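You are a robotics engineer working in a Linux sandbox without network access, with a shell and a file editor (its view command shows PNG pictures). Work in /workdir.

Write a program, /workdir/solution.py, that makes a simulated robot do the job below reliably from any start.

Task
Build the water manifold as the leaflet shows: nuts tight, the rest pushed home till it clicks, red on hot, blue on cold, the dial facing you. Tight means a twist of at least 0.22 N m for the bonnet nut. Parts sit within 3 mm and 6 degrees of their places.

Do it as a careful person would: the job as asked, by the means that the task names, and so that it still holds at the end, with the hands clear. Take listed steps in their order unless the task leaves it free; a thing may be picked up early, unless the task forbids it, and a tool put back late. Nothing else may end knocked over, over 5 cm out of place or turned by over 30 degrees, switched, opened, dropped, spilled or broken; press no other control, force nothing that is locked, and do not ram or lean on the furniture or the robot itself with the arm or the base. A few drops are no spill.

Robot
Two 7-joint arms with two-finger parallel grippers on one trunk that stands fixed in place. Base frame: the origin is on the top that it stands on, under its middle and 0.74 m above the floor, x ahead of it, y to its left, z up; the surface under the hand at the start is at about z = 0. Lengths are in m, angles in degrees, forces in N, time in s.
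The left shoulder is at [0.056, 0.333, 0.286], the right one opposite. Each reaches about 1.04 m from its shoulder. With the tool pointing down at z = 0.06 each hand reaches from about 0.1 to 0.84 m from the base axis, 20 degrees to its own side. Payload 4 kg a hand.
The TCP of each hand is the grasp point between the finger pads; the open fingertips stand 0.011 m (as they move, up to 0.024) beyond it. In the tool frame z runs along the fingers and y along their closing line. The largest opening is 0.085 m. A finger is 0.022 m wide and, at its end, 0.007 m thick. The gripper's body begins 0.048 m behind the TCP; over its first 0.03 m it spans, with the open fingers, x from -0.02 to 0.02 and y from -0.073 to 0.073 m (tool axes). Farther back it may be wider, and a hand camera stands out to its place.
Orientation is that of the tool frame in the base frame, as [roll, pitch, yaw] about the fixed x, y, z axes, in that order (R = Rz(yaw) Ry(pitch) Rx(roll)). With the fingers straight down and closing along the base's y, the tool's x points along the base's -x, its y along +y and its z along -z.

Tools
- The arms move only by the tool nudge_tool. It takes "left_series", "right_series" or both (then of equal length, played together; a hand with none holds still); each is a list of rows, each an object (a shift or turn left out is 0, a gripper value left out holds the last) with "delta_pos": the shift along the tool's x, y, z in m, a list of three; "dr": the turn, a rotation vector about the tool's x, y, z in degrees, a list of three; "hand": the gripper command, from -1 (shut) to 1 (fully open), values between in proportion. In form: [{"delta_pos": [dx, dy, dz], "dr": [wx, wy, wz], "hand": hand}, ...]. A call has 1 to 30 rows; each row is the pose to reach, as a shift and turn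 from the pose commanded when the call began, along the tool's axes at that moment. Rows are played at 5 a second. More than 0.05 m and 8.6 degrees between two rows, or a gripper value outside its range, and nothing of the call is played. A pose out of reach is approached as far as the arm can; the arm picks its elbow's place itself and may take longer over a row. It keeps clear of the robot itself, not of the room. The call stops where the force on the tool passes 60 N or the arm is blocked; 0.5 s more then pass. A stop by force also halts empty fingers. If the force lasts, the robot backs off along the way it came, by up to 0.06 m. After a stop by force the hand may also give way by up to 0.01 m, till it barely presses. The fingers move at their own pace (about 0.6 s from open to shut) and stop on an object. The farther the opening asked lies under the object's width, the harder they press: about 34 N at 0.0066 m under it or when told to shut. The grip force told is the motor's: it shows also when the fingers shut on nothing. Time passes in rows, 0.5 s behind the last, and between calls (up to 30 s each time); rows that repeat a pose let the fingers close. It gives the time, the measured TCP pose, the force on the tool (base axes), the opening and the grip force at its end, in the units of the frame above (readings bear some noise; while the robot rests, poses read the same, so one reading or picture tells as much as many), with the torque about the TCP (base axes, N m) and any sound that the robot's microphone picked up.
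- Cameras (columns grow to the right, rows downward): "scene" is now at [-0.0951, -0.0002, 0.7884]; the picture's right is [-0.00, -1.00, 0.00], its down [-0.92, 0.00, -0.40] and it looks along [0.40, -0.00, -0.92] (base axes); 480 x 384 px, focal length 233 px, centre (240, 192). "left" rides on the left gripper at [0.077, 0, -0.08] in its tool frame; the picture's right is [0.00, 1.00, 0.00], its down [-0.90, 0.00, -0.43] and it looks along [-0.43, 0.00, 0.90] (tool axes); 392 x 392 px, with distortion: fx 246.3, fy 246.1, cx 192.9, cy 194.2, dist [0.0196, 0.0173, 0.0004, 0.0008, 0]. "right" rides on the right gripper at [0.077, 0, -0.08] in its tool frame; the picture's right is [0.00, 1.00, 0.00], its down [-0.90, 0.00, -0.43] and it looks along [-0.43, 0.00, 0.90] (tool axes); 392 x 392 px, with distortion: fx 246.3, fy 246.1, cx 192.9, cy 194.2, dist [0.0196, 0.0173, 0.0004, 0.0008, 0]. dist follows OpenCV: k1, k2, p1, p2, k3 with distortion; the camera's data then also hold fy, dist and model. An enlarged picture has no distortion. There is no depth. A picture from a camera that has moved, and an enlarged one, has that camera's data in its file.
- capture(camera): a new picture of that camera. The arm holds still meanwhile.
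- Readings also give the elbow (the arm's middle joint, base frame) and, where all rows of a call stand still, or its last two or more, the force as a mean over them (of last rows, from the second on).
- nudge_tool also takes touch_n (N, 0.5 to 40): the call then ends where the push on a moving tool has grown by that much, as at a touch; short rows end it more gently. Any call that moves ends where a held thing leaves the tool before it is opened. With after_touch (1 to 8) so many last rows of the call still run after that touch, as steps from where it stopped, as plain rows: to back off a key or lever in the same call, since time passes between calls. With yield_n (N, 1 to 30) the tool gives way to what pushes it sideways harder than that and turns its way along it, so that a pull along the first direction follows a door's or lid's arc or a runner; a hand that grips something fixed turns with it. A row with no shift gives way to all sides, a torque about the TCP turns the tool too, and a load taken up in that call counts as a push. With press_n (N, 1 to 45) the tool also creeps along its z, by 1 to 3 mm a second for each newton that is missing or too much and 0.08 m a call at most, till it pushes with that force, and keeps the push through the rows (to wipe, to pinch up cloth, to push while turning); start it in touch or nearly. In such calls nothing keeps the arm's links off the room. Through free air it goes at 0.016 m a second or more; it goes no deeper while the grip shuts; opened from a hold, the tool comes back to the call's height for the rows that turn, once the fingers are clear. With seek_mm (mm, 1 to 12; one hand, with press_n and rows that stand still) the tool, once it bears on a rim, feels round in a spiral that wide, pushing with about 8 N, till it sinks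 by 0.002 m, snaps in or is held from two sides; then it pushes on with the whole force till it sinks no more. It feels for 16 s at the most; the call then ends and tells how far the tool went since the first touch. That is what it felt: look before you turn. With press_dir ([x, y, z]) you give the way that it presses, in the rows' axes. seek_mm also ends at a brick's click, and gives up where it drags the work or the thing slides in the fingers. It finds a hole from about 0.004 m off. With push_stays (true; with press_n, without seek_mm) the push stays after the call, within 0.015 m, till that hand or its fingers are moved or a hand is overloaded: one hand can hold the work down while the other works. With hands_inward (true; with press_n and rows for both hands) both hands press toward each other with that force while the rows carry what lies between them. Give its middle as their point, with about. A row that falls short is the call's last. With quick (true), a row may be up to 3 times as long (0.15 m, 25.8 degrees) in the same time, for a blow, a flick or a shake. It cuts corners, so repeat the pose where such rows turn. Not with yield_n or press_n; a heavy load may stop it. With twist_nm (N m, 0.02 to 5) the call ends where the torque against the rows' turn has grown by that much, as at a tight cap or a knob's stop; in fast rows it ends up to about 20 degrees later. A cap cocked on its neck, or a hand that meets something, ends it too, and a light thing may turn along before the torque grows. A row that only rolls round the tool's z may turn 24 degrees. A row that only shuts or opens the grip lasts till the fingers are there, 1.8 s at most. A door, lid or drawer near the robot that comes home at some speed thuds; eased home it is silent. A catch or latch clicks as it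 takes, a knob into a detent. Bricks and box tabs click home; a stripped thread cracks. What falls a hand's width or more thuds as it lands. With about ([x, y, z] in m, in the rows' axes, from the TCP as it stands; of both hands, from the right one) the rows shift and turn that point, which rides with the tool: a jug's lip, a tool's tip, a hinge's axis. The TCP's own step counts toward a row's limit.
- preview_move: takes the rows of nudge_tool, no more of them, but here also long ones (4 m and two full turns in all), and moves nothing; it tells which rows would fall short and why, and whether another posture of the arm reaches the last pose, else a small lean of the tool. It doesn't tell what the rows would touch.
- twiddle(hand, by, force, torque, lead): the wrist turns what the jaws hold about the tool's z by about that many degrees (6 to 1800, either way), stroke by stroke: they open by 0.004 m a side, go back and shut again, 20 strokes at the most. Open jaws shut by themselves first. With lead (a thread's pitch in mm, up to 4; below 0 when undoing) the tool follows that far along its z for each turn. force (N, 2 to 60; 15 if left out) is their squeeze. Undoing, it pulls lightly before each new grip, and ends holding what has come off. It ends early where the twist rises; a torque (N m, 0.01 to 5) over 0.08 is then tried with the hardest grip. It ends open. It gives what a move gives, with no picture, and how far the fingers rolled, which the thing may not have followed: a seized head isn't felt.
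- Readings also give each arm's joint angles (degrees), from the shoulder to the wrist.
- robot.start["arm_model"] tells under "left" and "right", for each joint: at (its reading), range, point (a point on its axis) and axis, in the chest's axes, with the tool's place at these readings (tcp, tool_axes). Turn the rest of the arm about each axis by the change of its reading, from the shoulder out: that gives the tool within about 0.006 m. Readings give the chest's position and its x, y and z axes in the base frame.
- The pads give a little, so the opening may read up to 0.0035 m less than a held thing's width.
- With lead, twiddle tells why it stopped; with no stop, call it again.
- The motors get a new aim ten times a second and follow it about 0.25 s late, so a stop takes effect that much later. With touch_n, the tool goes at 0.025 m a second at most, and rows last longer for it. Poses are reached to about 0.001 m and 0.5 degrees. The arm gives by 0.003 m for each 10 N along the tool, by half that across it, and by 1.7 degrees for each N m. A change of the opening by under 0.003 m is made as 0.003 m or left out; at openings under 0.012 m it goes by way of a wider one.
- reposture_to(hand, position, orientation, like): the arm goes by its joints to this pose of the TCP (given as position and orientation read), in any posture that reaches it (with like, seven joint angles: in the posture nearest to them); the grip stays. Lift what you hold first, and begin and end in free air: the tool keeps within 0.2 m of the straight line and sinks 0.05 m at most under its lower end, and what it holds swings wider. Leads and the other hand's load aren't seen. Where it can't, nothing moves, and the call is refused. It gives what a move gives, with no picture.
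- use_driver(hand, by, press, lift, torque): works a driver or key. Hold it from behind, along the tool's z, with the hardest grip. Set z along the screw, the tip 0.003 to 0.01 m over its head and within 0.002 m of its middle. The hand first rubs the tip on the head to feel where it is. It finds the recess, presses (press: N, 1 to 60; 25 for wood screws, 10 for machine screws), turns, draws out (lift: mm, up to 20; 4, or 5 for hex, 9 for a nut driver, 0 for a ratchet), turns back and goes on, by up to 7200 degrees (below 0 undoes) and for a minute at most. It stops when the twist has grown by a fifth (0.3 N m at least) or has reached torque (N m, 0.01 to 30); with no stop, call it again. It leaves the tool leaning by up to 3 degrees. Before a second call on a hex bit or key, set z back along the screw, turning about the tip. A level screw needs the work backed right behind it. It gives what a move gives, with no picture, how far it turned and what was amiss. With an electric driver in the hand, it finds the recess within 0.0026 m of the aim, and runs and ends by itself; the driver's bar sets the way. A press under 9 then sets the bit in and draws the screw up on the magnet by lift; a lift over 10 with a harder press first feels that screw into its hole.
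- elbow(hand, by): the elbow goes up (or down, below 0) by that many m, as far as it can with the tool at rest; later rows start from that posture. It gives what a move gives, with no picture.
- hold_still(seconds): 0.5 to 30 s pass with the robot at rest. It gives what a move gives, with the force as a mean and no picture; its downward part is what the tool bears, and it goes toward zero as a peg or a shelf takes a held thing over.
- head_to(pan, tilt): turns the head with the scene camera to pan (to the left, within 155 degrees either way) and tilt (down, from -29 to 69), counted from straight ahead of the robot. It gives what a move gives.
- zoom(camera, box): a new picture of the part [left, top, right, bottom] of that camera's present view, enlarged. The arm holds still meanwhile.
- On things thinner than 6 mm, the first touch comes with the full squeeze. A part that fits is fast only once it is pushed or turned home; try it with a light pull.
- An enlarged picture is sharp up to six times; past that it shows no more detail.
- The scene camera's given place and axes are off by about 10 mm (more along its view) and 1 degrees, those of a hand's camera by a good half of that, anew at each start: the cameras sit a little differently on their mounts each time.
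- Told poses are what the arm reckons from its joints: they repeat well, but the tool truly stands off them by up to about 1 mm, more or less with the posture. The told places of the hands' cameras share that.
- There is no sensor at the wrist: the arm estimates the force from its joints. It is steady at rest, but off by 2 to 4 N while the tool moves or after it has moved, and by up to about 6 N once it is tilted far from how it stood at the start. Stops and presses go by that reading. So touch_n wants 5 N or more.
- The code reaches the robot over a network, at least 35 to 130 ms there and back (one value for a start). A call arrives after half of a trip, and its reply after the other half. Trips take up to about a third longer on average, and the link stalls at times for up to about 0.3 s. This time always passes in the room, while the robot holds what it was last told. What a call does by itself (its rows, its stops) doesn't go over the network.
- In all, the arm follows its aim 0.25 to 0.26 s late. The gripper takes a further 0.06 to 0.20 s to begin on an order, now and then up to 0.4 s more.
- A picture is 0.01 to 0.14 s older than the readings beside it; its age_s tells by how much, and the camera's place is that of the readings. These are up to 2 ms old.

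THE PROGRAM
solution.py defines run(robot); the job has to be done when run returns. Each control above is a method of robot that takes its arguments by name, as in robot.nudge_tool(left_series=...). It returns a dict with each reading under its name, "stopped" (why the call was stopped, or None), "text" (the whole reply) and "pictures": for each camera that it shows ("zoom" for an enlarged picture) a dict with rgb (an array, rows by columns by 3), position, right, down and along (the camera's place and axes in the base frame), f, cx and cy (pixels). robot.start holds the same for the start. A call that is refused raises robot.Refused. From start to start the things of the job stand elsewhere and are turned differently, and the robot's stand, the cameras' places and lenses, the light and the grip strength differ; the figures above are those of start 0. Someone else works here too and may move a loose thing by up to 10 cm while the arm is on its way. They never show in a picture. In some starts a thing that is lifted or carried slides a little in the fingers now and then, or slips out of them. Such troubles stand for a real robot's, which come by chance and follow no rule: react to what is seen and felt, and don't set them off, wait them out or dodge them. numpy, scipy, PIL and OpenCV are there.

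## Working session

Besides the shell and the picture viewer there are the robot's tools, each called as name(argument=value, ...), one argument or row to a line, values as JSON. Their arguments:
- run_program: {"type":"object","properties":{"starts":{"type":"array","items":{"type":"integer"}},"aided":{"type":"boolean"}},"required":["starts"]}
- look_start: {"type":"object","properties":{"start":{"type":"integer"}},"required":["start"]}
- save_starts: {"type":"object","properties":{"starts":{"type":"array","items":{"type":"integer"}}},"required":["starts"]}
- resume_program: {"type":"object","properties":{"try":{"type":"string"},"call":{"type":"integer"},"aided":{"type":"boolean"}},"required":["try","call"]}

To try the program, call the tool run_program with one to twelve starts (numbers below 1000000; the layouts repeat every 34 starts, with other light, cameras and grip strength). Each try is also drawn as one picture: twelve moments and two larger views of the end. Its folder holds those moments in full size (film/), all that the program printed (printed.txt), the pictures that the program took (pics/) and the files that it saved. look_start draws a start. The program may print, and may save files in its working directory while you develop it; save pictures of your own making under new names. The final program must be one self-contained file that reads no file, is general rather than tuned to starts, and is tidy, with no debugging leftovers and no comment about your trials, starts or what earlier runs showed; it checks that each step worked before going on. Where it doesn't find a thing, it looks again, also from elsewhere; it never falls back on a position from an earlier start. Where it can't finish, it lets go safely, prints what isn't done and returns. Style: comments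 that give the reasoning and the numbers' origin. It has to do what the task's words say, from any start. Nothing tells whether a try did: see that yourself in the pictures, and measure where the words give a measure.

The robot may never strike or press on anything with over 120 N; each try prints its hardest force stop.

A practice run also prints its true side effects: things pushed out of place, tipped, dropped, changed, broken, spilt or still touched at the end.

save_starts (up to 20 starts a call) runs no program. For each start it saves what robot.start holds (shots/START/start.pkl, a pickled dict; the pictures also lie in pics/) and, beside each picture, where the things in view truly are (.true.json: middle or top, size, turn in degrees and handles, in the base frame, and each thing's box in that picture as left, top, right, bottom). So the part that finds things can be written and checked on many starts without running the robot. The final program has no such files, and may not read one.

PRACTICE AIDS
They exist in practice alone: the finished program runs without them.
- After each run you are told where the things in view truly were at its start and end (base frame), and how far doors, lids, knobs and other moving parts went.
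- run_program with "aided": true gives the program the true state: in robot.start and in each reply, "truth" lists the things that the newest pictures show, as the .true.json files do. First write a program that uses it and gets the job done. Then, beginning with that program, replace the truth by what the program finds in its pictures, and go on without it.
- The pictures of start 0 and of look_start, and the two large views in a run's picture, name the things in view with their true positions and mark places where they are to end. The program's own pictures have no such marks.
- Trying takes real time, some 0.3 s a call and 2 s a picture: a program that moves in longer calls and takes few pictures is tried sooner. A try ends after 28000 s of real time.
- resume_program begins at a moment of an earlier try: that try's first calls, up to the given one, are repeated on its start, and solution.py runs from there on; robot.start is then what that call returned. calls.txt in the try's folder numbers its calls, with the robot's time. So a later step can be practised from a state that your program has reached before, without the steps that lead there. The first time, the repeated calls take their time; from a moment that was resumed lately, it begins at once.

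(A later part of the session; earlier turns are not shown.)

```bash
cd /workdir && ls runs | tail -20; cat dev/scan.sh; dev/scan.sh runs/034_start* 2>&1 | head -120
```

```text
033_start352
033_start353
033_start354
033_start355
033_start356
033_start357
033_start358
033_start359
033_start360
033_start361
033_start362
033_start363
034_start363
034_start378
034_start380
034_start387
034_start394
034_start397
034_start412
034_start431
#!/bin/bash
for r in "$@"; do echo "== $r  PH $(grep -c 'press_home <' $r/log.txt) PD $(grep -c 'put_down fn' $r/log.txt) offers $(grep -c ' offer <' $r/log.txt) REF $(grep -c REFUSED $r/log.txt) snaps $(grep -c 'heard: snap' $r/log.txt) nuts $(grep -h 'fingers rolled' $r/log.txt | sed 's/.*fingers rolled: //' | cut -d. -f1 | tr '\n' ' ') $(grep -h 'heard' $r/log.txt | sed 's/.*heard: //; s/ stopped.*//' | grep -v '^snap$' | tr '\n' ' ')"; grep -n -E "PRINT" $r/log.txt | grep -v -E "is built|dial is 0" | cut -c1-150 | head -12; done
== runs/034_start363  PH 4 PD 2 offers 19 REF 2 snaps 11 nuts 720 364 720 379 720 386 720 370  
== runs/034_start378  PH 2 PD 2 offers 26 REF 0 snaps 11 nuts 720 364 720 371 720 377 720 370  
== runs/034_start380  PH 4 PD 2 offers 19 REF 0 snaps 11 nuts 720 379 720 381 720 380 720 368  
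== runs/034_start387  PH 3 PD 2 offers 20 REF 7 snaps 11 nuts 720 363 720 373 720 366 720 353  
474: 219    898   516  PRINT Setback: there is no free route for the left arm.
== runs/034_start394  PH 6 PD 1 offers 29 REF 0 snaps 11 nuts 720 356 720 352 720 373 720 355  
270: 125    357   317  PRINT Setback: a bonnet nut slipped out of the fingers.
289: 133    384   325  PRINT Setback: the bonnet nut at y = 135 mm has not stayed in its seat.
527: 238    971   620  PRINT Setback: the fingers did not get hold of a red valve wheel.
1182: 506   1528   925  PRINT Setback: the pressure gauge at y = -3 mm did not find its seat.
1262: 542   1615   973    PRINT The dial is 1.5 degrees from facing the front.
== runs/034_start397  PH 2 PD 3 offers 30 REF 1 snaps 11 nuts 720 364 720 379 720 385 720 370  
809: 376   1294   793  PRINT Setback: the blue pipe stub has shifted in the fingers, and is to be taken anew.
969: 454   1508   959  PRINT Setback: a hammer arrester slipped out of the fingers.
995: 473   1553   989  PRINT Setback: a hammer arrester slipped out of the fingers.
1208: 554   1690  1081  PRINT Setback: the pressure gauge at y = -3 mm did not find its seat.
1262: 577   1738  1113  PRINT Setback: a pressure gauge slipped out of the fingers.
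1281: 585   1759  1122  PRINT Setback: the pressure gauge at y = -3 mm has not stayed in its seat.
== runs/034_start412  PH 1 PD 3 offers 20 REF 0 snaps 11 nuts 720 371 720 382 720 381 720 370  
306: 154    434   350  PRINT Setback: the fingers did not get hold of a bonnet nut.
755: 341   1222   724  PRINT Setback: the red pipe stub has shifted in the fingers, and is to be taken anew.
== runs/034_start431  PH 3 PD 2 offers 19 REF 4 snaps 11 nuts 720 356 720 363 720 385 720 370  
372: 190    615   444  PRINT Setback: the fingers did not get hold of a bonnet nut.
1080: 515   1683  1065    PRINT The dial is 1.1 degrees from facing the front.
```

```bash
cd /workdir && sed -n 1170,1330p runs/034_start397/log.txt | cut -c1-230
```

```text
 541   1674  1069      =local_shift [ 0.  -0.1 -0. ] 
 542   1676  1070      . nudge r n5 {'touch_n': 8} p[ 13.5   0.9 155.7] gap 49.1 f[ 0.4 -0.2 -0.7]
 543   1678  1071      . nudge r n15 {'touch_n': 10} p[ 15.1   1.2 155.2] gap 49.1 f[-1.4  0.7  0.1] stopped in row 6 (right hand)
 544   1679  1072      . nudge r n5  p[ 13.    1.3 164.7] gap 49.1 f[ 1.3 -1.  -1.5]
 544   1679  1072    =offer False 
 544   1679  1072    offer <gauge@-3> (-0.002475, 0.002475)
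 544   1679  1072      carry fn 0.028 [   0.    0. 1000.]
 544   1679  1072        travel right [[ 11.5  -0.7 165.2] z[-0.51, -0.14, -0.85]] arr(7,) arr(145, 3)
 545   1680  1073        measure_hold
 546   1680  1073          . view right measure_hold
 546   1680  1073          like moved [-0.  0.  0.] turned 0.0 score 0.79
 546   1680  1074          like moved [-0.1  0.   0.2] turned 3.7 score 0.80
 546   1680  1074          like moved [-1.1 -0.1 -0.7] turned 4.1 score 0.88
 546   1680  1074        =measure_hold view 
 546   1680  1074      =carry ([[ 0.  -3.  63.6] z[0.0, 0.0, 1.0]], view) 
 546   1680  1074      local_shift view list44
 546   1680  1074      =local_shift [ 0.1 -0.1 -0. ] 
 547   1682  1075      . nudge r n5 {'touch_n': 8} p[ 13.5  -3.9 156.8] gap 49.1 f[ 0.7  0.  -0.5]
 548   1683  1076      . nudge r n16 {'touch_n': 10} p[ 14.   -3.6 155.3] gap 49.1 f[-0.9  0.9  0.6] stopped in row 6 (right hand)
 549   1685  1077      . nudge r n4  p[ 13.7  -3.4 165.4] gap 49.1 f[-0.5  0.1 -2.8]
 549   1685  1077    =offer False 
 549   1685  1077    offer <gauge@-3> (0.002475, -0.002475)
 549   1685  1077      carry fn 0.028 [   0.    0. 1000.]
 549   1685  1077        travel right [[ 11.5  -0.7 165.2] z[-0.51, -0.14, -0.85]] arr(7,) arr(145, 3)
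 550   1686  1077        measure_hold
 551   1686  1078          . view right measure_hold
 551   1686  1078          like moved [-0.  0.  0.] turned 0.0 score 0.79
 551   1686  1078          like moved [-0.   0.   0.1] turned 3.6 score 0.81
 551   1686  1078          like moved [-1.5 -0.2 -1.2] turned 4.1 score 0.89
 551   1686  1078        =measure_hold view 
 551   1686  1078      =carry ([[ 0.  -3.  63.6] z[0.0, 0.0, 1.0]], view) 
 551   1686  1078      local_shift view list44
 551   1686  1078      =local_shift [ 0. -0. -0.] 
 552   1687  1079      . nudge r n5 {'touch_n': 8} p[  9.    1.4 156.2] gap 49.1 f[-0.2  0.4  0. ]
 553   1689  1080      . nudge r n15 {'touch_n': 10} p[  9.3   1.4 155.4] gap 49.1 f[-0.7  0.3 -0.7] stopped in row 6 (right hand)
 554   1690  1081      . nudge r n4  p[  8.6   2.7 165.2] gap 49.1 f[ 0.8  0.1 -1.1]
 554   1690  1081    =offer False 
 554   1690  1081  !put_in: the pressure gauge at y = -3 mm did not find its seat
 554   1690  1081  PRINT Setback: the pressure gauge at y = -3 mm did not find its seat.
 555   1692  1082  . nudge r n6 {'touch_n': 20} p[  9.3   2.6 184.9] gap 49.1 f[-1.2 -0.8 -0.8]
 555   1692  1082  put_down fn
 555   1692  1082    carry fn 0.07 [   0.    0. 1000.]
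 555   1692  1083      travel right [[-167.3 -373.2   92.7] z[0.81, 0.3, -0.51]] arr(7,) arr(145, 3)
 557   1702  1089      measure_hold
 558   1702  1090        . view right measure_hold
 558   1702  1090        like moved [-0. -0. -0.] turned 0.0 score 0.46
 558   1702  1090        like moved [-0.  -0.  -3.2] turned 2.4 score 0.84
 558   1702  1090        like moved [ 0.   0.  -3.4] turned 3.0 score 0.83
 558   1702  1090      =measure_hold view 
 559   1703  1091      . nudge r n3  p[-167.4 -372.8  107.4] gap 49.1 f[ 1.3 -1.1 -4.4]
 559   1703  1091      travel right [[-167.8 -373.4   94.4] z[0.83, 0.31, -0.47]] arr(7,) arr(145, 3)
 560   1704  1091      measure_hold
 561   1704  1092        . view right measure_hold
 561   1704  1092        like moved [ 0.  0. -0.] turned 0.0 score 0.84
 561   1704  1092        like moved [ 0.1  0.  -0.1] turned 0.6 score 0.84
 561   1704  1092        like moved [ 0.2  0.1 -0.3] turned 0.7 score 0.84
 561   1704  1092      =measure_hold view 
 561   1704  1092    =carry ([[-102.4 -338.3   11. ] z[-0.87, -0.5, 0.0]], view) 
 562   1708  1094    . nudge r n15 {'touch_n': 8} p[-167.6 -372.8   29.2] gap 49.1 f[ 1.   0.  -2.9]
 563   1710  1095    . nudge r n8 {'touch_n': 8} p[-168.1 -373.2   23.9] gap 49.1 f[ 0.3 -0.3 -1.6]
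 563   1710  1095    let_go
 564   1711  1096      . nudge r n2  p[-168.1 -373.2   23.9] gap 59.1 f[ 0.4  0.  -1.3]
 565   1713  1097      . nudge r n8  p[-225.8 -394.6   56.8] gap 59.1 f[ 0.8  0.9 -4.6]
 566   1713  1097    . view right put_down
 566   1713  1098  take_stock (pressure gauge)
 566   1713  1098  =take_stock  missing []
 566   1713  1098  next_move (<gauge@-3>)
 566   1713  1099  =next_move (Plan(3.1 right <pressure gauge face down [-141.1 -360.1   11. ] s0.62> w50 tilt 60/33), <gauge@-3>) 
 566   1713  1099  pick Plan(3.1 right <pressure gauge face down [-141.1 -360.1   11. ] s0.62> w50 tilt 60/33)
 566   1713  1099    travel right [[-226.8 -388.2   57.6] z[0.84, 0.22, -0.5]] arr(7,) arr(0, 3)
 567   1716  1100    still_there right <pressure gauge face down [-141.1 -360.1   11. ] s0.62>
 568   1716  1100      . view right still_there
 568   1716  1102    =still_there True 
 569   1719  1102    . nudge r n3  p[-226.5 -387.9   57. ] gap 66.4 f[-0.1 -0.7 -1.5]
 570   1723  1104    . nudge r n16 {'touch_n': 8} p[-168.5 -372.8   22. ] gap 66.4 f[-0.1 -0.5 -2.5]
 571   1725  1104    . nudge r n2  p[-168.7 -372.8   22.2] gap 49.7 f[-0.2 -0.4 -2.3]
 571   1725  1104    hold_at_rest Plan(3.1 right <pressure gauge face down [-141.3 -360.    11. ] s0.62> w50 tilt 60/33)
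 572   1725  1105      . view right hold_at_rest
 572   1725  1105      judge settle pressure gauge moved [ 0.8 -0.7  0. ] turned [ 0.  0. -0.] score 0.74 seen 1.00
 572   1725  1105    =hold_at_rest Held([[ 26.5 -15.8  68.1] z[-0.48, 0.26, -0.83]] n73 True) 
 573   1726  1106    . nudge r n6  p[-209.3 -383.6   60.3] gap 13.5 f[ 0.7  0.7 -1.8] stopped in row 5 (right hand): the held thing left the tool; the commanded pose is now the measured one
 573   1726  1106  =pick True 
 573   1726  1106  put_in <gauge@-3>
 573   1726  1106    offer <gauge@-3> (0, 0)
 573   1726  1106      carry fn 0.028 [   0.    0. 1000.]
 573   1726  1106        travel right [[ 26.2   0.9 165.4] z[-0.5, -0.23, -0.83]] arr(7,) arr(145, 3)
 577   1738  1113        measure_hold
 577   1738  1113          fill <gauge@-3>
 577   1738  1113        !measure_hold: a pressure gauge slipped out of the fingers
 577   1738  1113      !carry: a pressure gauge slipped out of the fingers
 577   1738  1113    !offer: a pressure gauge slipped out of the fingers
 577   1738  1113  !put_in: a pressure gauge slipped out of the fingers
 577   1738  1113  PRINT Setback: a pressure gauge slipped out of the fingers.
 577   1738  1113  confirm <gauge@-3>
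 577   1738  1113    seen_in right <gauge@-3>
 578   1738  1113      . view right seen_in
 578   1738  1113      judge seen_in pressure gauge moved [ 0.1 -0.1 -5.3] turned [ 0.   0.  -7.5] score 0.06 seen 0.57
 578   1738  1113    travel right [[-52.  -25.1 225.4] z[0.24, 0.09, -0.97]] arr(7,) arr(0, 3)
 580   1747  1117    . nudge r n2  p[-52.  -25.4 225.3] gap 85.0 f[-0.4  0.2 -1.3]
 580   1747  1117    seen_in right <gauge@-3>
 581   1747  1117      . view right seen_in
 581   1747  1117      judge seen_in pressure gauge moved [0.2 0.  4.2] turned [ 0.   0.  -3.6] score 0.13 seen 0.91
 581   1747  1117    travel right [[-41.2 -41.6 225.4] z[0.2, 0.17, -0.97]] arr(7,) arr(0, 3)
 582   1749  1118    seen_in right <gauge@-3>
 583   1749  1118      . view right seen_in
 583   1749  1118      judge seen_in pressure gauge moved [-0.   0.2  4. ] turned [0.  0.  7.2] score 0.13 seen 0.90
 583   1749  1118    travel right [[-12.8  52.1 225.4] z[0.04, -0.25, -0.97]] arr(7,) arr(0, 3)
 584   1759  1122    seen_in right <gauge@-3>
 585   1759  1122      . view right seen_in
 585   1759  1122      judge seen_in pressure gauge moved [-0.2 -0.2  5.3] turned [ 0.   0.  -0.3] score 0.22 seen 0.91
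 585   1759  1122  !confirm: the pressure gauge at y = -3 mm has not stayed in its seat
 585   1759  1122  PRINT Setback: the pressure gauge at y = -3 mm has not stayed in its seat.
 585   1759  1122  take_stock (pressure gauge)
 585   1759  1122    survey
 585   1759  1122      travel right [[-153.5 -131.7 1150.6] z[0.6, -0.6, 0.53]] arr(7,)
 588   1764  1124      . view scene survey
 589   1764  1127      . view scene survey
 590   1764  1128      . view scene survey
 591   1764  1129      . view scene survey
 592   1764  1133      . view scene survey
 592   1764  1134    =survey  missing []
 592   1764  1134  =take_stock  missing []
 592   1764  1134  next_move (<gauge@-3>)
 592   1764  1135  =next_move (Plan(3.0 right <pressure gauge face down [-143.8 -360.3   11. ] s0.82> w50 tilt 60/32), <gauge@-3>) 
 592   1764  1135  pick Plan(3.0 right <pressure gauge face down [-143.8 -360.3   11. ] s0.82> w50 tilt 60/32)
 592   1764  1135    travel right [[-229.9 -387.7   57.6] z[0.84, 0.22, -0.5]] arr(7,) arr(0, 3)
 595   1777  1138    still_there right <pressure gauge face down [-143.8 -360.3   11. ] s0.82>
 596   1777  1138      . view right still_there
 596   1777  1140    =still_there True 
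 597   1780  1141    . nudge r n3  p[-230.7 -387.4   57.7] gap 66.4 f[ 1.7  0.1 -2.6]
 598   1784  1142    . nudge r n16 {'touch_n': 8} p[-172.4 -372.2   22.9] gap 66.4 f[ 0.  -1.1 -2.5]
 599   1786  1143    . nudge r n2  p[-172.5 -372.3   23. ] gap 49.1 f[-0.1 -1.1 -2.4]
 599   1786  1143    hold_at_rest Plan(3.0 right <pressure gauge face down [-144.6 -361.    11. ] s0.64> w50 tilt 60/32)
 600   1786  1143      . view right hold_at_rest
 600   1786  1144      judge settle pressure gauge moved [-0.  -0.2  0. ] turned [-0.3  0.   0. ] score 0.72 seen 1.00
 600   1786  1144    =hold_at_rest Held([[ 25.6 -13.5  68.4] z[-0.49, 0.23, -0.84]] n75 True) 
 601   1788  1145    . nudge r n6  p[-231.3 -387.5   69.3] gap 49.1 f[ 0.9 -1.5 -3.3]
 601   1788  1145  =pick True 
 601   1788  1145  put_in <gauge@-3>
 601   1788  1145    offer <gauge@-3> (0, 0)
 601   1788  1145      carry fn 0.028 [   0.    0. 1000.]
 601   1788  1145        travel right [[ 12.    0.3 164.8] z[-0.5, -0.2, -0.84]] arr(7,) arr(145, 3)
 605   1800  1154        measure_hold
 606   1800  1154          . view right measure_hold
 606   1800  1154          like moved [ 0. -0. -0.] turned 0.0 score 0.65
 606   1800  1154          like moved [ 0.1 -0.4 -1.6] turned 0.9 score 0.88
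 606   1800  1154          like moved [ 0.4 -0.3 -1.4] turned 0.9 score 0.87
 606   1800  1154        =measure_hold view 
 606   1800  1154      =carry ([[ 0.  -3.  63.6] z[0.0, 0.0, 1.0]], view) 
 606   1800  1154      local_shift view list44
 606   1800  1154      =local_shift [-0.2 -0.1  0. ] 
 607   1801  1155      . nudge r n5 {'touch_n': 8} p[ 11.8  -0.3 156.4] gap 49.1 f[-0.1 -0.2 -1.2]
 608   1805  1158      . nudge r n16 {'touch_n': 10} p[ 12.7  -0.2 139.6] gap 49.1 f[1.3 1.9 7.9]
 608   1805  1158    =offer True 
 608   1805  1158    fill <gauge@-3>
 608   1805  1158    let_go
 609   1807  1159      . nudge r n2  p[ 12.8  -0.2 139.6] gap 58.3 f[-0.4  0.6  1.1]
 610   1809  1159      . nudge r n8  p[ 47.2  13.3 195. ] gap 58.3 f[ 0.7 -0.1 -0.7]
 610   1809  1159  confirm <gauge@-3>
 610   1809  1159    seen_in right <gauge@-3>
 611   1809  1160      . view right seen_in
```

```bash
cd /workdir && sed -n 1140,1270p runs/034_start394/log.txt | cut -c1-230
```

```text
 493   1512   914          like moved [-0.5  0.1 -0.3] turned 0.1 score 0.94
 493   1512   914        =measure_hold view 
 493   1512   914      =carry ([[ 0.  -3.  63.6] z[0.0, 0.0, 1.0]], view) 
 493   1512   914      local_shift view list44
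 493   1512   914      =local_shift [0.5 0.5 0.2] 
 494   1513   915      . nudge r n5 {'touch_n': 8} p[ 16.1  -2.2 155.2] gap 49.2 f[ 1.9 -0.2 -2.8]
 495   1515   916      . nudge r n16 {'touch_n': 10} p[ 17.3  -2.6 153.2] gap 49.2 f[ 3.2 -0.2  0.5] stopped in row 6 (right hand)
 496   1517   917      . nudge r n5  p[ 16.9  -2.6 163.5] gap 49.2 f[ 2.3  0.6 -3.4]
 496   1517   917    =offer False 
 496   1517   917    offer <gauge@-3> (-0.002475, 0.002475)
 496   1517   917      carry fn 0.028 [   0.    0. 1000.]
 496   1517   917        travel right [[ 13.9  -5.7 163.4] z[-0.68, 0.23, -0.7]] arr(7,) arr(145, 3)
 497   1517   917        measure_hold
 498   1517   918          . view right measure_hold
 498   1517   918          like moved [-0. -0.  0.] turned 0.0 score 0.93
 498   1517   918          like moved [-0.1  0.1 -0.2] turned 0.0 score 0.93
 498   1517   918          like moved [-0.2  0.1 -0.2] turned 0.1 score 0.93
 498   1517   918        =measure_hold view 
 498   1517   918      =carry ([[ 0.  -3.  63.6] z[0.0, 0.0, 1.0]], view) 
 498   1517   918      local_shift view list44
 498   1517   918      =local_shift [1.1 0.7 0.2] 
 499   1519   919      . nudge r n5 {'touch_n': 8} p[ 17.5  -7.3 154.5] gap 49.2 f[ 2.   1.3 -2.3]
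 500   1521   920      . nudge r n15 {'touch_n': 10} p[ 17.5  -7.2 153.3] gap 49.2 f[ 2.4 -0.4 -0.7] stopped in row 5 (right hand)
 501   1522   921      . nudge r n5  p[ 17.2  -7.5 163.6] gap 49.2 f[ 2.1 -0.  -3.4]
 501   1522   921    =offer False 
 501   1522   921    offer <gauge@-3> (0.002475, -0.002475)
 501   1522   921      carry fn 0.028 [   0.    0. 1000.]
 501   1522   921        travel right [[ 13.9  -5.7 163.4] z[-0.68, 0.23, -0.7]] arr(7,) arr(145, 3)
 502   1523   921        measure_hold
 503   1523   922          . view right measure_hold
 503   1523   922          like moved [-0. -0.  0.] turned 0.0 score 0.93
 503   1523   922          like moved [-0.1  0.  -0. ] turned 0.1 score 0.93
 503   1523   922          like moved [-0.2  0.  -0. ] turned 0.2 score 0.93
 503   1523   922        =measure_hold view 
 503   1523   922      =carry ([[ 0.  -3.  63.6] z[0.0, 0.0, 1.0]], view) 
 503   1523   922      local_shift view list44
 503   1523   922      =local_shift [0.8 0.9 0.2] 
 504   1525   923      . nudge r n5 {'touch_n': 8} p[ 12.3  -2.5 155. ] gap 49.2 f[ 3.8  0.3 -0.8]
 505   1527   924      . nudge r n15 {'touch_n': 10} p[ 12.8  -2.1 153.4] gap 49.2 f[ 3.6 -1.6  0.1] stopped in row 6 (right hand)
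 506   1528   925      . nudge r n5  p[ 12.7  -2.2 163.6] gap 49.2 f[ 2.1  0.6 -3.5]
 506   1528   925    =offer False 
 506   1528   925  !put_in: the pressure gauge at y = -3 mm did not find its seat
 506   1528   925  PRINT Setback: the pressure gauge at y = -3 mm did not find its seat.
 507   1530   926  . nudge r n6 {'touch_n': 20} p[ 12.6  -2.4 183.5] gap 49.2 f[ 3.7 -0.1 -3.2]
 507   1530   926  put_down fn
 507   1530   926    carry fn 0.07 [   0.    0. 1000.]
 507   1530   926      travel right [[-216.8  196.6   95.1] z[-0.49, -0.55, -0.68]] arr(7,) arr(145, 3)
 509   1540   933      measure_hold
 510   1540   933        . view right measure_hold
 510   1540   933        like moved [ 0. -0. -0.] turned 0.0 score 0.51
 510   1540   933        like moved [ 0.  -0.  -1.6] turned 0.1 score 0.92
 510   1540   933        like moved [-0.  -0.  -1.6] turned 0.1 score 0.92
 510   1540   933      =measure_hold view 
 510   1540   933    =carry ([[-277.6  158.3   11.2] z[0.87, 0.5, 0.0]], view) 
 511   1544   936    . nudge r n15 {'touch_n': 8} p[-217.5  197.3   32.1] gap 49.2 f[ 1.  -1.2  0.3]
 512   1546   937    . nudge r n9 {'touch_n': 8} p[-216.5  196.7   26.2] gap 49.2 f[ 0.6 -3.2 -0.2]
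 512   1546   937    let_go
 513   1547   938      . nudge r n2  p[-216.6  196.7   25.1] gap 58.4 f[ 1.  -3.4 -0.6]
 514   1549   938      . nudge r n8  p[-182.3  234.7   72.7] gap 58.4 f[ 0.5 -3.  -1.6]
 515   1549   939    . view right put_down
 515   1549   940  take_stock (pressure gauge)
 515   1549   940  =take_stock  missing []
 515   1549   940  next_move (<gauge@-3>)
 515   1549   941  =next_move (Plan(3.1 right <pressure gauge face down [-240.  180.   11.] s1.00> w50 tilt 45/45), <gauge@-3>) 
 515   1549   941  pick Plan(3.1 right <pressure gauge face down [-240.  180.   11.] s1.00> w50 tilt 45/45)
 515   1549   941    travel right [[-173.   218.7   74.7] z[-0.61, -0.35, -0.71]] arr(7,) arr(0, 3)
 517   1560   944    still_there right <pressure gauge face down [-240.  180.   11.] s1.00>
 518   1560   945      . view right still_there
 518   1560   945    =still_there True 
 519   1562   945    . nudge r n3  p[-176.4  223.    74.1] gap 65.2 f[ 2.3 -3.1 -0.1]
 520   1565   947    . nudge r n16 {'touch_n': 8} p[-216.   193.3   25. ] gap 65.2 f[ 2.5 -2.2 -0.3]
 521   1567   947    . nudge r n2  p[-216.   193.3   25.1] gap 50.0 f[ 2.7 -2.3 -0.1]
 521   1567   947    hold_at_rest Plan(3.1 right <pressure gauge face down [-238.9  177.7   11. ] s0.64> w50 tilt 45/45)
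 522   1567   948      . view right hold_at_rest
 522   1567   948      judge settle pressure gauge moved [ 0.3 -1.   0. ] turned [-0.1  0.   0. ] score 0.77 seen 1.00
 522   1567   948    =hold_at_rest Held([[40.7 -0.3 60.4] z[-0.71, -0.0, -0.71]] n64 True) 
 523   1568   949    . nudge r n6  p[-175.8  222.8   86.8] gap 50.0 f[ 1.5 -2.3 -3.4]
 523   1568   949  =pick True 
 523   1568   949  put_in <gauge@-3>
 523   1568   949    offer <gauge@-3> (0, 0)
 523   1568   949      carry fn 0.028 [   0.    0. 1000.]
 523   1568   949        travel right [[ 14.1  -3.3 163. ] z[-0.71, 0.0, -0.71]] arr(7,) arr(145, 3)
 526   1580   957        measure_hold
 527   1580   957          . view right measure_hold
 527   1580   957          like moved [ 0.  0. -0.] turned 0.0 score 0.74
 527   1580   957          like moved [ 0.   0.  -1.1] turned 0.4 score 0.83
 527   1580   957          like moved [ 0.2  0.  -1.1] turned 0.5 score 0.84
 527   1580   957        =measure_hold view 
 527   1580   957      =carry ([[ 0.  -3.  63.6] z[0.0, 0.0, 1.0]], view) 
 527   1580   957      local_shift view list44
 527   1580   957      =local_shift [ 0.3  0.1 -0.1] 
 528   1582   958      . nudge r n5 {'touch_n': 8} p[ 13.9  -3.4 153.9] gap 50.0 f[ 4.  -0.2 -0.2]
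 529   1585   960      . nudge r n15 {'touch_n': 10} p[ 14.7  -2.9 136.3] gap 50.0 f[ 2.2 -0.5  0.6]
 529   1585   960    =offer True 
 529   1585   960    fill <gauge@-3>
 529   1585   960    let_go
 530   1586   961      . nudge r n2  p[ 14.6  -3.  135. ] gap 58.8 f[ 2.4 -1.   0.1]
 531   1588   961      . nudge r n8  p[ 64.2  -3.3 184.5] gap 58.8 f[ 1.1 -1.1 -2.3]
 531   1588   961  confirm <gauge@-3>
 531   1588   961    seen_in right <gauge@-3>
 532   1588   962      . view right seen_in
 532   1588   962      judge seen_in pressure gauge moved [ 0.1 -0.  -1.4] turned [ 0.   0.  -1.6] score 0.85 seen 0.86
 532   1588   962    =seen_in [[ 0.1 -3.  63.7] z[0.0, 0.0, 1.0]] 
 532   1588   962  =confirm [[ 0.1 -3.  63.7] z[0.0, 0.0, 1.0]] 
 532   1588   962  seat_gauge <gauge@-3>
 532   1588   962    go_above [  0.   -3.  134.6] (90, 270) 0.045 <pressure gauge leaning [  0.  -3. 107.] s1.00>
 532   1588   962      travel right [[ -17.  -174.9 1150.7] z[0.85, -0.0, 0.53]] arr(7,)
 534   1596   965      travel left [[  0.   -3.  204.6] z[0.0, 0.0, -1.0]] arr(7,) arr(0, 3)
 536   1603   967      . nudge l n2  p[ -0.1  -3.1 204.1] gap 44.8 f[ 1.7 -0.3  1.3]
 536   1603   967    =go_above (left, [[  0.   -3.  134.6] z[0.0, 0.0, -1.0]]) 
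 537   1606   968    . nudge l n16 {'touch_n': 8} p[  0.2  -3.  135. ] gap 44.8 f[ 1.2 -0.4  0.5]
 538   1608   969    . nudge l n2  p[  0.2  -3.  135.2] gap 22.0 f[ 1.4 -0.7  0.4]
 538   1608   969    push left <gauge@-3>
 539   1612   972      . nudge l n15 {'touch_n': 20} p[  0.5  -2.8 134.1] gap 22.0 f[ 2.1 -1.1  0.4] heard: snap stopped in row 15 (left hand)
 540   1613   972    . nudge l n2  p[  0.5  -2.8 134. ] gap 45.2 f[ 2.  -1.2 -0.1]
 541   1615   973    . nudge l n8  p[  0.8  -3.2 204.5] gap 45.2 f[ 1.7  0.8 -0.3]
 541   1615   973    confirm <gauge@-3>
 541   1615   973      seen_in left <gauge@-3>
 542   1615   973        . view left seen_in
 542   1615   973        judge seen_in pressure gauge moved [ 0.3  0.1 -1.4] turned [ 0.   0.  -1.5] score 0.89 seen 0.96
 542   1615   973      =seen_in [[ 0.3 -2.8 63.7] z[0.0, 0.0, 1.0]] 
 542   1615   973    =confirm [[ 0.3 -2.8 63.7] z[0.0, 0.0, 1.0]] 
 542   1615   973    PRINT The dial is 1.5 degrees from facing the front.
 542   1615   973    press_home <gauge@-3>
 542   1615   973  withdraw
 542   1615   973    travel left [[ -18.6  485.6 1150.2] z[0.85, 0.0, 0.53]] arr(7,)
 543   1621   975  PRINT The manifold is built.
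```

```bash
cd /workdir && sed -n 1020,1142p runs/034_start394/log.txt | cut -c1-230
```

```text
 450   1445   869  =next_move (Plan(5.9 right <pressure gauge face down [ -63.6 -492.    11. ] s0.66> w50 tilt 45/48), <gauge@-3>) 
 450   1445   869  pick Plan(5.9 right <pressure gauge face down [ -63.6 -492.    11. ] s0.66> w50 tilt 45/48)
 450   1445   869    travel right [[-140.  -486.2   74.7] z[0.71, 0.0, -0.71]] arr(7,) arr(0, 3)
 454   1456   873    . nudge r n2  p[-140.4 -486.    74.5] gap 54.8 f[ 2.  -2.   2.3]
 454   1456   873    still_there right <pressure gauge face down [ -63.6 -492.    11. ] s0.66>
 455   1456   874      . view right still_there
 455   1456   875    =still_there True 
 456   1458   876    . nudge r n3  p[-139.8 -488.1   74.6] gap 65.6 f[ 1.1 -2.5  1.8]
 457   1462   877    . nudge r n16 {'touch_n': 8} p[ -89.5 -486.4   25.6] gap 65.6 f[ 0.7 -2.8  2.4]
 458   1464   878    . nudge r n2  p[ -89.6 -486.5   25.7] gap 50.0 f[ 0.6 -2.4  2.8]
 458   1464   878    hold_at_rest Plan(5.9 right <pressure gauge face down [ -63.3 -492.8   11. ] s0.50> w50 tilt 45/48)
 459   1464   878      . view right hold_at_rest
 459   1464   878      judge settle pressure gauge moved [-1.5  0.4  0. ] turned [-0.1  0.   0. ] score 0.69 seen 1.00
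 459   1464   878    =hold_at_rest Held([[-36.3 -19.7  57. ] z[0.67, 0.31, -0.67]] n63 True) 
 460   1465   879    . nudge r n6  p[-140.9 -487.7   86.7] gap 50.0 f[ 1.5 -2.6 -0.6]
 460   1465   879  =pick True 
 460   1465   879  put_in <gauge@-3>
 460   1465   879    offer <gauge@-3> (0, 0)
 460   1465   879      carry fn 0.028 [   0.    0. 1000.]
 460   1465   879        travel right [[ 14.7  -4.8 160.4] z[-0.71, 0.22, -0.67]] arr(7,) arr(145, 3)
 464   1479   888        measure_hold
 465   1479   889          . view right measure_hold
 465   1479   889          like moved [-0. -0.  0.] turned 0.0 score 0.54
 465   1479   889          like moved [-0.1  0.6 -2. ] turned 2.0 score 0.94
 465   1479   889          like moved [-0.2  0.8 -2.5] turned 2.1 score 0.94
 465   1479   889        =measure_hold view 
 465   1479   889      =carry ([[ 0.  -3.  63.6] z[0.0, 0.0, 1.0]], view) 
 465   1479   889      local_shift view list44
 465   1479   889      =local_shift [1.4 0.4 0.1] 
 466   1480   890      . nudge r n4 {'touch_n': 8} p[ 15.9  -5.9 154.9] gap 49.2 f[ 2.2  1.3 -2.1]
 467   1482   891      . nudge r n15 {'touch_n': 10} p[ 16.1  -6.  153. ] gap 49.2 f[ 2.2  0.4 -0.7] stopped in row 6 (right hand)
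 468   1484   892      . nudge r n5  p[ 14.9  -5.  163.2] gap 49.2 f[ 3.1  0.4 -3.3]
 468   1484   892    =offer False 
 468   1484   892    offer <gauge@-3> (0.002, 0)
 468   1484   892      carry fn 0.028 [   0.    0. 1000.]
 468   1484   892        travel right [[ 13.9  -5.7 163.4] z[-0.68, 0.23, -0.7]] arr(7,) arr(145, 3)
 468   1484   892        measure_hold
 469   1484   893          . view right measure_hold
 469   1484   893          like moved [-0. -0.  0.] turned 0.0 score 0.94
 469   1484   893          like moved [-0.2  0.1 -0.2] turned 0.0 score 0.94
 469   1484   893          like moved [-0.3  0.1 -0.3] turned 0.1 score 0.94
 469   1484   893        =measure_hold view 
 469   1484   893      =carry ([[ 0.  -3.  63.6] z[0.0, 0.0, 1.0]], view) 
 469   1484   893      local_shift view list44
 469   1484   893      =local_shift [0.8 0.7 0.2] 
 470   1485   894      . nudge r n5 {'touch_n': 8} p[ 13.   -4.9 154.6] gap 49.2 f[ 4.1  0.5 -1. ]
 471   1487   895      . nudge r n15 {'touch_n': 10} p[ 13.4  -4.8 153.1] gap 49.2 f[ 3.  -0.1 -0.6] stopped in row 6 (right hand)
 472   1489   896      . nudge r n5  p[ 11.6  -5.7 163.1] gap 49.2 f[ 3.1  1.  -3.7]
 472   1489   896    =offer False 
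 472   1489   896    offer <gauge@-3> (-0.002, 2.449e-19)
 472   1489   896      carry fn 0.028 [   0.    0. 1000.]
 472   1489   896        travel right [[ 13.9  -5.7 163.4] z[-0.68, 0.23, -0.7]] arr(7,) arr(145, 3)
 473   1490   897        measure_hold
 474   1490   897          . view right measure_hold
 474   1490   897          like moved [-0. -0.  0.] turned 0.0 score 0.94
 474   1490   897          like moved [-0.2  0.1 -0.2] turned 0.1 score 0.94
 474   1490   897          like moved [-0.4  0.1 -0.4] turned 0.1 score 0.94
 474   1490   897        =measure_hold view 
 474   1490   897      =carry ([[ 0.  -3.  63.6] z[0.0, 0.0, 1.0]], view) 
 474   1490   897      local_shift view list44
 474   1490   897      =local_shift [1.1 0.7 0.1] 
 475   1491   898      . nudge r n5 {'touch_n': 8} p[ 16.8  -4.4 155. ] gap 49.2 f[ 3.8  0.6 -0.8]
 476   1493   900      . nudge r n15 {'touch_n': 10} p[ 17.1  -4.5 153. ] gap 49.2 f[ 3.3  0.9 -1.9] stopped in row 6 (right hand)
 477   1494   901      . nudge r n5  p[ 16.2  -5.2 163.5] gap 49.2 f[ 3.1  0.7 -3.2]
 477   1494   901    =offer False 
 477   1494   901    offer <gauge@-3> (1.225e-19, 0.002)
 477   1494   901      carry fn 0.028 [   0.    0. 1000.]
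 477   1494   901        travel right [[ 13.9  -5.7 163.4] z[-0.68, 0.23, -0.7]] arr(7,) arr(145, 3)
 478   1495   901        measure_hold
 479   1495   902          . view right measure_hold
 479   1495   902          like moved [-0. -0.  0.] turned 0.0 score 0.92
 479   1495   902          like moved [-0.3  0.  -0.1] turned 0.3 score 0.94
 479   1495   902          like moved [-0.5  0.1 -0.2] turned 0.1 score 0.93
 479   1495   902        =measure_hold view 
 479   1495   902      =carry ([[ 0.  -3.  63.6] z[0.0, 0.0, 1.0]], view) 
 479   1495   902      local_shift view list44
 479   1495   902      =local_shift [0.8 0.5 0.2] 
 480   1497   903      . nudge r n5 {'touch_n': 8} p[ 14.1  -7.3 154.5] gap 49.2 f[ 2.3  0.4 -1.6]
 481   1499   904      . nudge r n15 {'touch_n': 10} p[ 14.9  -7.3 152.5] gap 49.2 f[ 3.3  0.6 -1.3] stopped in row 6 (right hand)
 482   1500   905      . nudge r n5  p[ 14.6  -6.9 163.6] gap 49.2 f[ 4.  -2.5 -3.9]
 482   1500   905    =offer False 
 482   1500   905    offer <gauge@-3> (-3.674e-19, -0.002)
 482   1500   905      carry fn 0.028 [   0.    0. 1000.]
 482   1500   905        travel right [[ 13.9  -5.7 163.4] z[-0.68, 0.23, -0.7]] arr(7,) arr(145, 3)
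 482   1500   905        measure_hold
 483   1500   905          . view right measure_hold
 483   1500   905          like moved [-0. -0.  0.] turned 0.0 score 0.93
 483   1500   905          like moved [-0.2  0.1 -0.2] turned 0.1 score 0.93
 483   1500   905          like moved [-0.4  0.1 -0.4] turned 0.1 score 0.93
 483   1500   905        =measure_hold view 
 483   1500   905      =carry ([[ 0.  -3.  63.6] z[0.0, 0.0, 1.0]], view) 
 483   1500   905      local_shift view list44
 483   1500   905      =local_shift [0.9 0.5 0.2] 
 484   1502   906      . nudge r n5 {'touch_n': 8} p[ 14.6  -3.7 154.8] gap 49.2 f[ 3.2 -0.8 -1.9]
 485   1504   907      . nudge r n15 {'touch_n': 10} p[ 15.   -4.2 153.3] gap 49.2 f[ 2.6 -0.9 -1.1] stopped in row 6 (right hand)
 486   1505   908      . nudge r n5  p[ 14.2  -2.5 163.6] gap 49.2 f[ 1.8  0.3 -3.7]
 486   1505   908    =offer False 
 486   1505   908    offer <gauge@-3> (0.002475, 0.002475)
 486   1505   908      carry fn 0.028 [   0.    0. 1000.]
 486   1505   908        travel right [[ 13.9  -5.7 163.4] z[-0.68, 0.23, -0.7]] arr(7,) arr(145, 3)
 487   1506   909        measure_hold
 488   1506   909          . view right measure_hold
 488   1506   909          like moved [-0. -0.  0.] turned 0.0 score 0.93
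 488   1506   909          like moved [-0.1  0.1 -0.2] turned 0.0 score 0.93
 488   1506   909          like moved [-0.1  0.1 -0.3] turned 0.0 score 0.93
 488   1506   909        =measure_hold view 
 488   1506   909      =carry ([[ 0.  -3.  63.6] z[0.0, 0.0, 1.0]], view) 
 488   1506   909      local_shift view list44
 488   1506   910      =local_shift [0.9 0.5 0.2] 
 489   1508   911      . nudge r n5 {'touch_n': 8} p[ 12.4  -7.2 154.5] gap 49.2 f[ 3.   1.  -1.6]
 490   1509   912      . nudge r n15 {'touch_n': 10} p[ 12.6  -7.4 152.9] gap 49.2 f[ 3.3 -0.5 -1.4] stopped in row 6 (right hand)
 491   1511   913      . nudge r n5  p[ 11.6  -7.5 163.4] gap 49.2 f[ 3.1  0.2 -4.3]
 491   1511   913    =offer False 
 491   1511   913    offer <gauge@-3> (-0.002475, -0.002475)
 491   1511   913      carry fn 0.028 [   0.    0. 1000.]
 491   1511   913        travel right [[ 13.9  -5.7 163.4] z[-0.68, 0.23, -0.7]] arr(7,) arr(145, 3)
 492   1512   913        measure_hold
 493   1512   914          . view right measure_hold
 493   1512   914          like moved [-0. -0.  0.] turned 0.0 score 0.93
 493   1512   914          like moved [-0.3  0.1 -0.2] turned 0.2 score 0.94
 493   1512   914          like moved [-0.5  0.1 -0.3] turned 0.1 score 0.94
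 493   1512   914        =measure_hold view 
 493   1512   914      =carry ([[ 0.  -3.  63.6] z[0.0, 0.0, 1.0]], view) 
```

```bash
cd /workdir && sed -n 1060,1170p runs/034_start397/log.txt | cut -c1-230
```

```text
 508   1630  1037    . nudge r n6  p[-182.1 -361.    69. ] gap 49.1 f[ 0.1  0.8 -4.2]
 508   1630  1037  =pick True 
 508   1630  1037  put_in <gauge@-3>
 508   1630  1037    offer <gauge@-3> (0, 0)
 508   1630  1037      carry fn 0.028 [   0.    0. 1000.]
 508   1630  1037        travel right [[ 11.5  -0.7 165.2] z[-0.51, -0.14, -0.85]] arr(7,) arr(145, 3)
 511   1641  1044        measure_hold
 512   1641  1045          . view right measure_hold
 512   1641  1045          like moved [-0.  0.  0.] turned 0.0 score 0.78
 512   1641  1045          like moved [-0.1  0.1  0.5] turned 3.7 score 0.81
 512   1641  1045          like moved [-1.6 -0.1 -0.9] turned 4.2 score 0.88
 512   1641  1045        =measure_hold view 
 512   1641  1045      =carry ([[ 0.  -3.  63.6] z[0.0, 0.0, 1.0]], view) 
 512   1641  1045      local_shift view list44
 512   1641  1045      =local_shift [-0.  -0.2  0. ] 
 513   1643  1046      . nudge r n5 {'touch_n': 8} p[ 11.3  -0.6 156.4] gap 49.1 f[-0.4 -0.4 -0.9]
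 514   1644  1047      . nudge r n15 {'touch_n': 10} p[ 12.   -0.8 155.1] gap 49.1 f[-0.9 -0.5  0.9] stopped in row 5 (right hand)
 515   1646  1048      . nudge r n5  p[ 10.6  -0.9 165.6] gap 49.1 f[-0.6  1.6 -2.2]
 515   1646  1048    =offer False 
 515   1646  1048    offer <gauge@-3> (0.002, 0)
 515   1646  1048      carry fn 0.028 [   0.    0. 1000.]
 515   1646  1048        travel right [[ 11.5  -0.7 165.2] z[-0.51, -0.14, -0.85]] arr(7,) arr(145, 3)
 515   1646  1048        measure_hold
 516   1646  1048          . view right measure_hold
 516   1646  1048          like moved [-0.  0.  0.] turned 0.0 score 0.77
 516   1646  1048          like moved [-0.1  0.1  0.4] turned 3.7 score 0.81
 516   1646  1048          like moved [-1.7 -0.2 -1. ] turned 4.2 score 0.89
 516   1646  1048        =measure_hold view 
 516   1646  1048      =carry ([[ 0.  -3.  63.6] z[0.0, 0.0, 1.0]], view) 
 516   1646  1048      local_shift view list44
 516   1646  1048      =local_shift [-0.3 -0.   0. ] 
 517   1648  1049      . nudge r n5 {'touch_n': 8} p[  9.3  -1.  155.7] gap 49.1 f[-0.5  0.1 -0.5]
 518   1649  1051      . nudge r n15 {'touch_n': 10} p[  9.7  -0.8 155.4] gap 49.1 f[-0.6  0.1  1. ] stopped in row 5 (right hand)
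 519   1651  1051      . nudge r n4  p[  8.4  -1.  164.6] gap 49.1 f[ 0.3 -1.1 -1.2]
 519   1651  1051    =offer False 
 519   1651  1051    offer <gauge@-3> (-0.002, 2.449e-19)
 519   1651  1051      carry fn 0.028 [   0.    0. 1000.]
 519   1651  1051        travel right [[ 11.5  -0.7 165.2] z[-0.51, -0.14, -0.85]] arr(7,) arr(145, 3)
 520   1652  1052        measure_hold
 521   1652  1052          . view right measure_hold
 521   1652  1053          like moved [-0.  0.  0.] turned 0.0 score 0.78
 521   1652  1053          like moved [-0.1  0.   0.2] turned 3.6 score 0.82
 521   1652  1053          like moved [-0.7 -0.1 -0.3] turned 4.4 score 0.86
 521   1652  1053        =measure_hold view 
 521   1652  1053      =carry ([[ 0.  -3.  63.6] z[0.0, 0.0, 1.0]], view) 
 521   1652  1053      local_shift view list44
 521   1652  1053      =local_shift [-0.1 -0.1  0. ] 
 522   1653  1054      . nudge r n5 {'touch_n': 8} p[ 12.7  -1.5 156.1] gap 49.1 f[ 0.4  1.4 -2.2]
 523   1655  1055      . nudge r n15 {'touch_n': 10} p[ 12.8  -1.2 155.1] gap 49.1 f[ 0.4  1.4 -0.2] stopped in row 5 (right hand)
 524   1656  1056      . nudge r n5  p[ 13.3  -0.8 165.2] gap 49.1 f[-0.1  0.2 -1.4]
 524   1656  1056    =offer False 
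 524   1656  1056    offer <gauge@-3> (1.225e-19, 0.002)
 524   1656  1056      carry fn 0.028 [   0.    0. 1000.]
 524   1656  1056        travel right [[ 11.5  -0.7 165.2] z[-0.51, -0.14, -0.85]] arr(7,) arr(145, 3)
 525   1657  1056        measure_hold
 526   1657  1057          . view right measure_hold
 526   1657  1057          like moved [-0.  0.  0.] turned 0.0 score 0.76
 526   1657  1057          like moved [-0.1  0.1  0.5] turned 3.7 score 0.81
 526   1657  1057          like moved [-1.6 -0.1 -0.7] turned 3.6 score 0.87
 526   1657  1057        =measure_hold view 
 526   1657  1057      =carry ([[ 0.  -3.  63.6] z[0.0, 0.0, 1.0]], view) 
 526   1657  1057      local_shift view list44
 526   1657  1057      =local_shift [-0.3 -0.   0. ] 
 527   1659  1058      . nudge r n5 {'touch_n': 8} p[ 11.4  -3.2 156.1] gap 49.1 f[-0.8  0.3 -1.2]
 528   1661  1059      . nudge r n15 {'touch_n': 10} p[ 11.9  -2.5 155.4] gap 49.1 f[ 0.3 -0.3  1.7] stopped in row 5 (right hand)
 529   1662  1060      . nudge r n4  p[ 10.6  -3.  164.8] gap 49.1 f[ 1.6  0.4 -2.7]
 529   1662  1060    =offer False 
 529   1662  1060    offer <gauge@-3> (-3.674e-19, -0.002)
 529   1662  1060      carry fn 0.028 [   0.    0. 1000.]
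 529   1662  1060        travel right [[ 11.5  -0.7 165.2] z[-0.51, -0.14, -0.85]] arr(7,) arr(145, 3)
 530   1663  1060        measure_hold
 531   1663  1061          . view right measure_hold
 531   1663  1061          like moved [-0.  0.  0.] turned 0.0 score 0.74
 531   1663  1061          like moved [-0.1  0.1  0.4] turned 3.8 score 0.82
 531   1663  1061          like moved [-1.4 -0.1 -0.7] turned 3.7 score 0.87
 531   1663  1061        =measure_hold view 
 531   1663  1061      =carry ([[ 0.  -3.  63.6] z[0.0, 0.0, 1.0]], view) 
 531   1663  1061      local_shift view list44
 531   1663  1061      =local_shift [-0.1  0.1  0. ] 
 532   1665  1062      . nudge r n5 {'touch_n': 8} p[ 10.8   1.2 155.9] gap 49.1 f[-0.2 -0.9  0.4]
 533   1666  1063      . nudge r n15 {'touch_n': 10} p[ 11.1   0.9 155.3] gap 49.1 f[-0.8  0.2  1.5] stopped in row 6 (right hand)
 534   1668  1064      . nudge r n4  p[ 11.6   1.4 165.5] gap 49.1 f[ 0.2 -0.2 -1.3]
 534   1668  1064    =offer False 
 534   1668  1064    offer <gauge@-3> (0.002475, 0.002475)
 534   1668  1064      carry fn 0.028 [   0.    0. 1000.]
 534   1668  1064        travel right [[ 11.5  -0.7 165.2] z[-0.51, -0.14, -0.85]] arr(7,) arr(145, 3)
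 535   1668  1064        measure_hold
 536   1668  1065          . view right measure_hold
 536   1668  1065          like moved [-0.  0.  0.] turned 0.0 score 0.77
 536   1668  1065          like moved [-0.1  0.1  0.5] turned 3.7 score 0.81
 536   1668  1065          like moved [-1.5 -0.1 -0.7] turned 3.9 score 0.88
 536   1668  1065        =measure_hold view 
 536   1668  1065      =carry ([[ 0.  -3.  63.6] z[0.0, 0.0, 1.0]], view) 
 536   1668  1065      local_shift view list44
 536   1668  1065      =local_shift [-0.2 -0.   0. ] 
 537   1670  1066      . nudge r n5 {'touch_n': 8} p[  9.4  -3.2 156.4] gap 49.1 f[-1.1 -0.5 -1.1]
 538   1672  1067      . nudge r n15 {'touch_n': 10} p[  9.6  -2.9 155.4] gap 49.1 f[-0.4  0.1  0.3] stopped in row 5 (right hand)
 539   1673  1068      . nudge r n4  p[  8.2  -2.8 165.3] gap 49.1 f[ 0.1 -2.  -1.9]
 539   1673  1068    =offer False 
 539   1673  1068    offer <gauge@-3> (-0.002475, -0.002475)
 539   1673  1068      carry fn 0.028 [   0.    0. 1000.]
 539   1673  1068        travel right [[ 11.5  -0.7 165.2] z[-0.51, -0.14, -0.85]] arr(7,) arr(145, 3)
 540   1674  1069        measure_hold
 541   1674  1069          . view right measure_hold
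 541   1674  1069          like moved [ 0. -0. -0.] turned 0.0 score 0.80
 541   1674  1069          like moved [-0.1 -0.  -0.1] turned 3.4 score 0.83
 541   1674  1069          like moved [-0.6 -0.1 -0.4] turned 4.0 score 0.87
 541   1674  1069        =measure_hold view 
 541   1674  1069      =carry ([[ 0.  -3.  63.6] z[0.0, 0.0, 1.0]], view) 
 541   1674  1069      local_shift view list44
 541   1674  1069      =local_shift [ 0.  -0.1 -0. ] 
```

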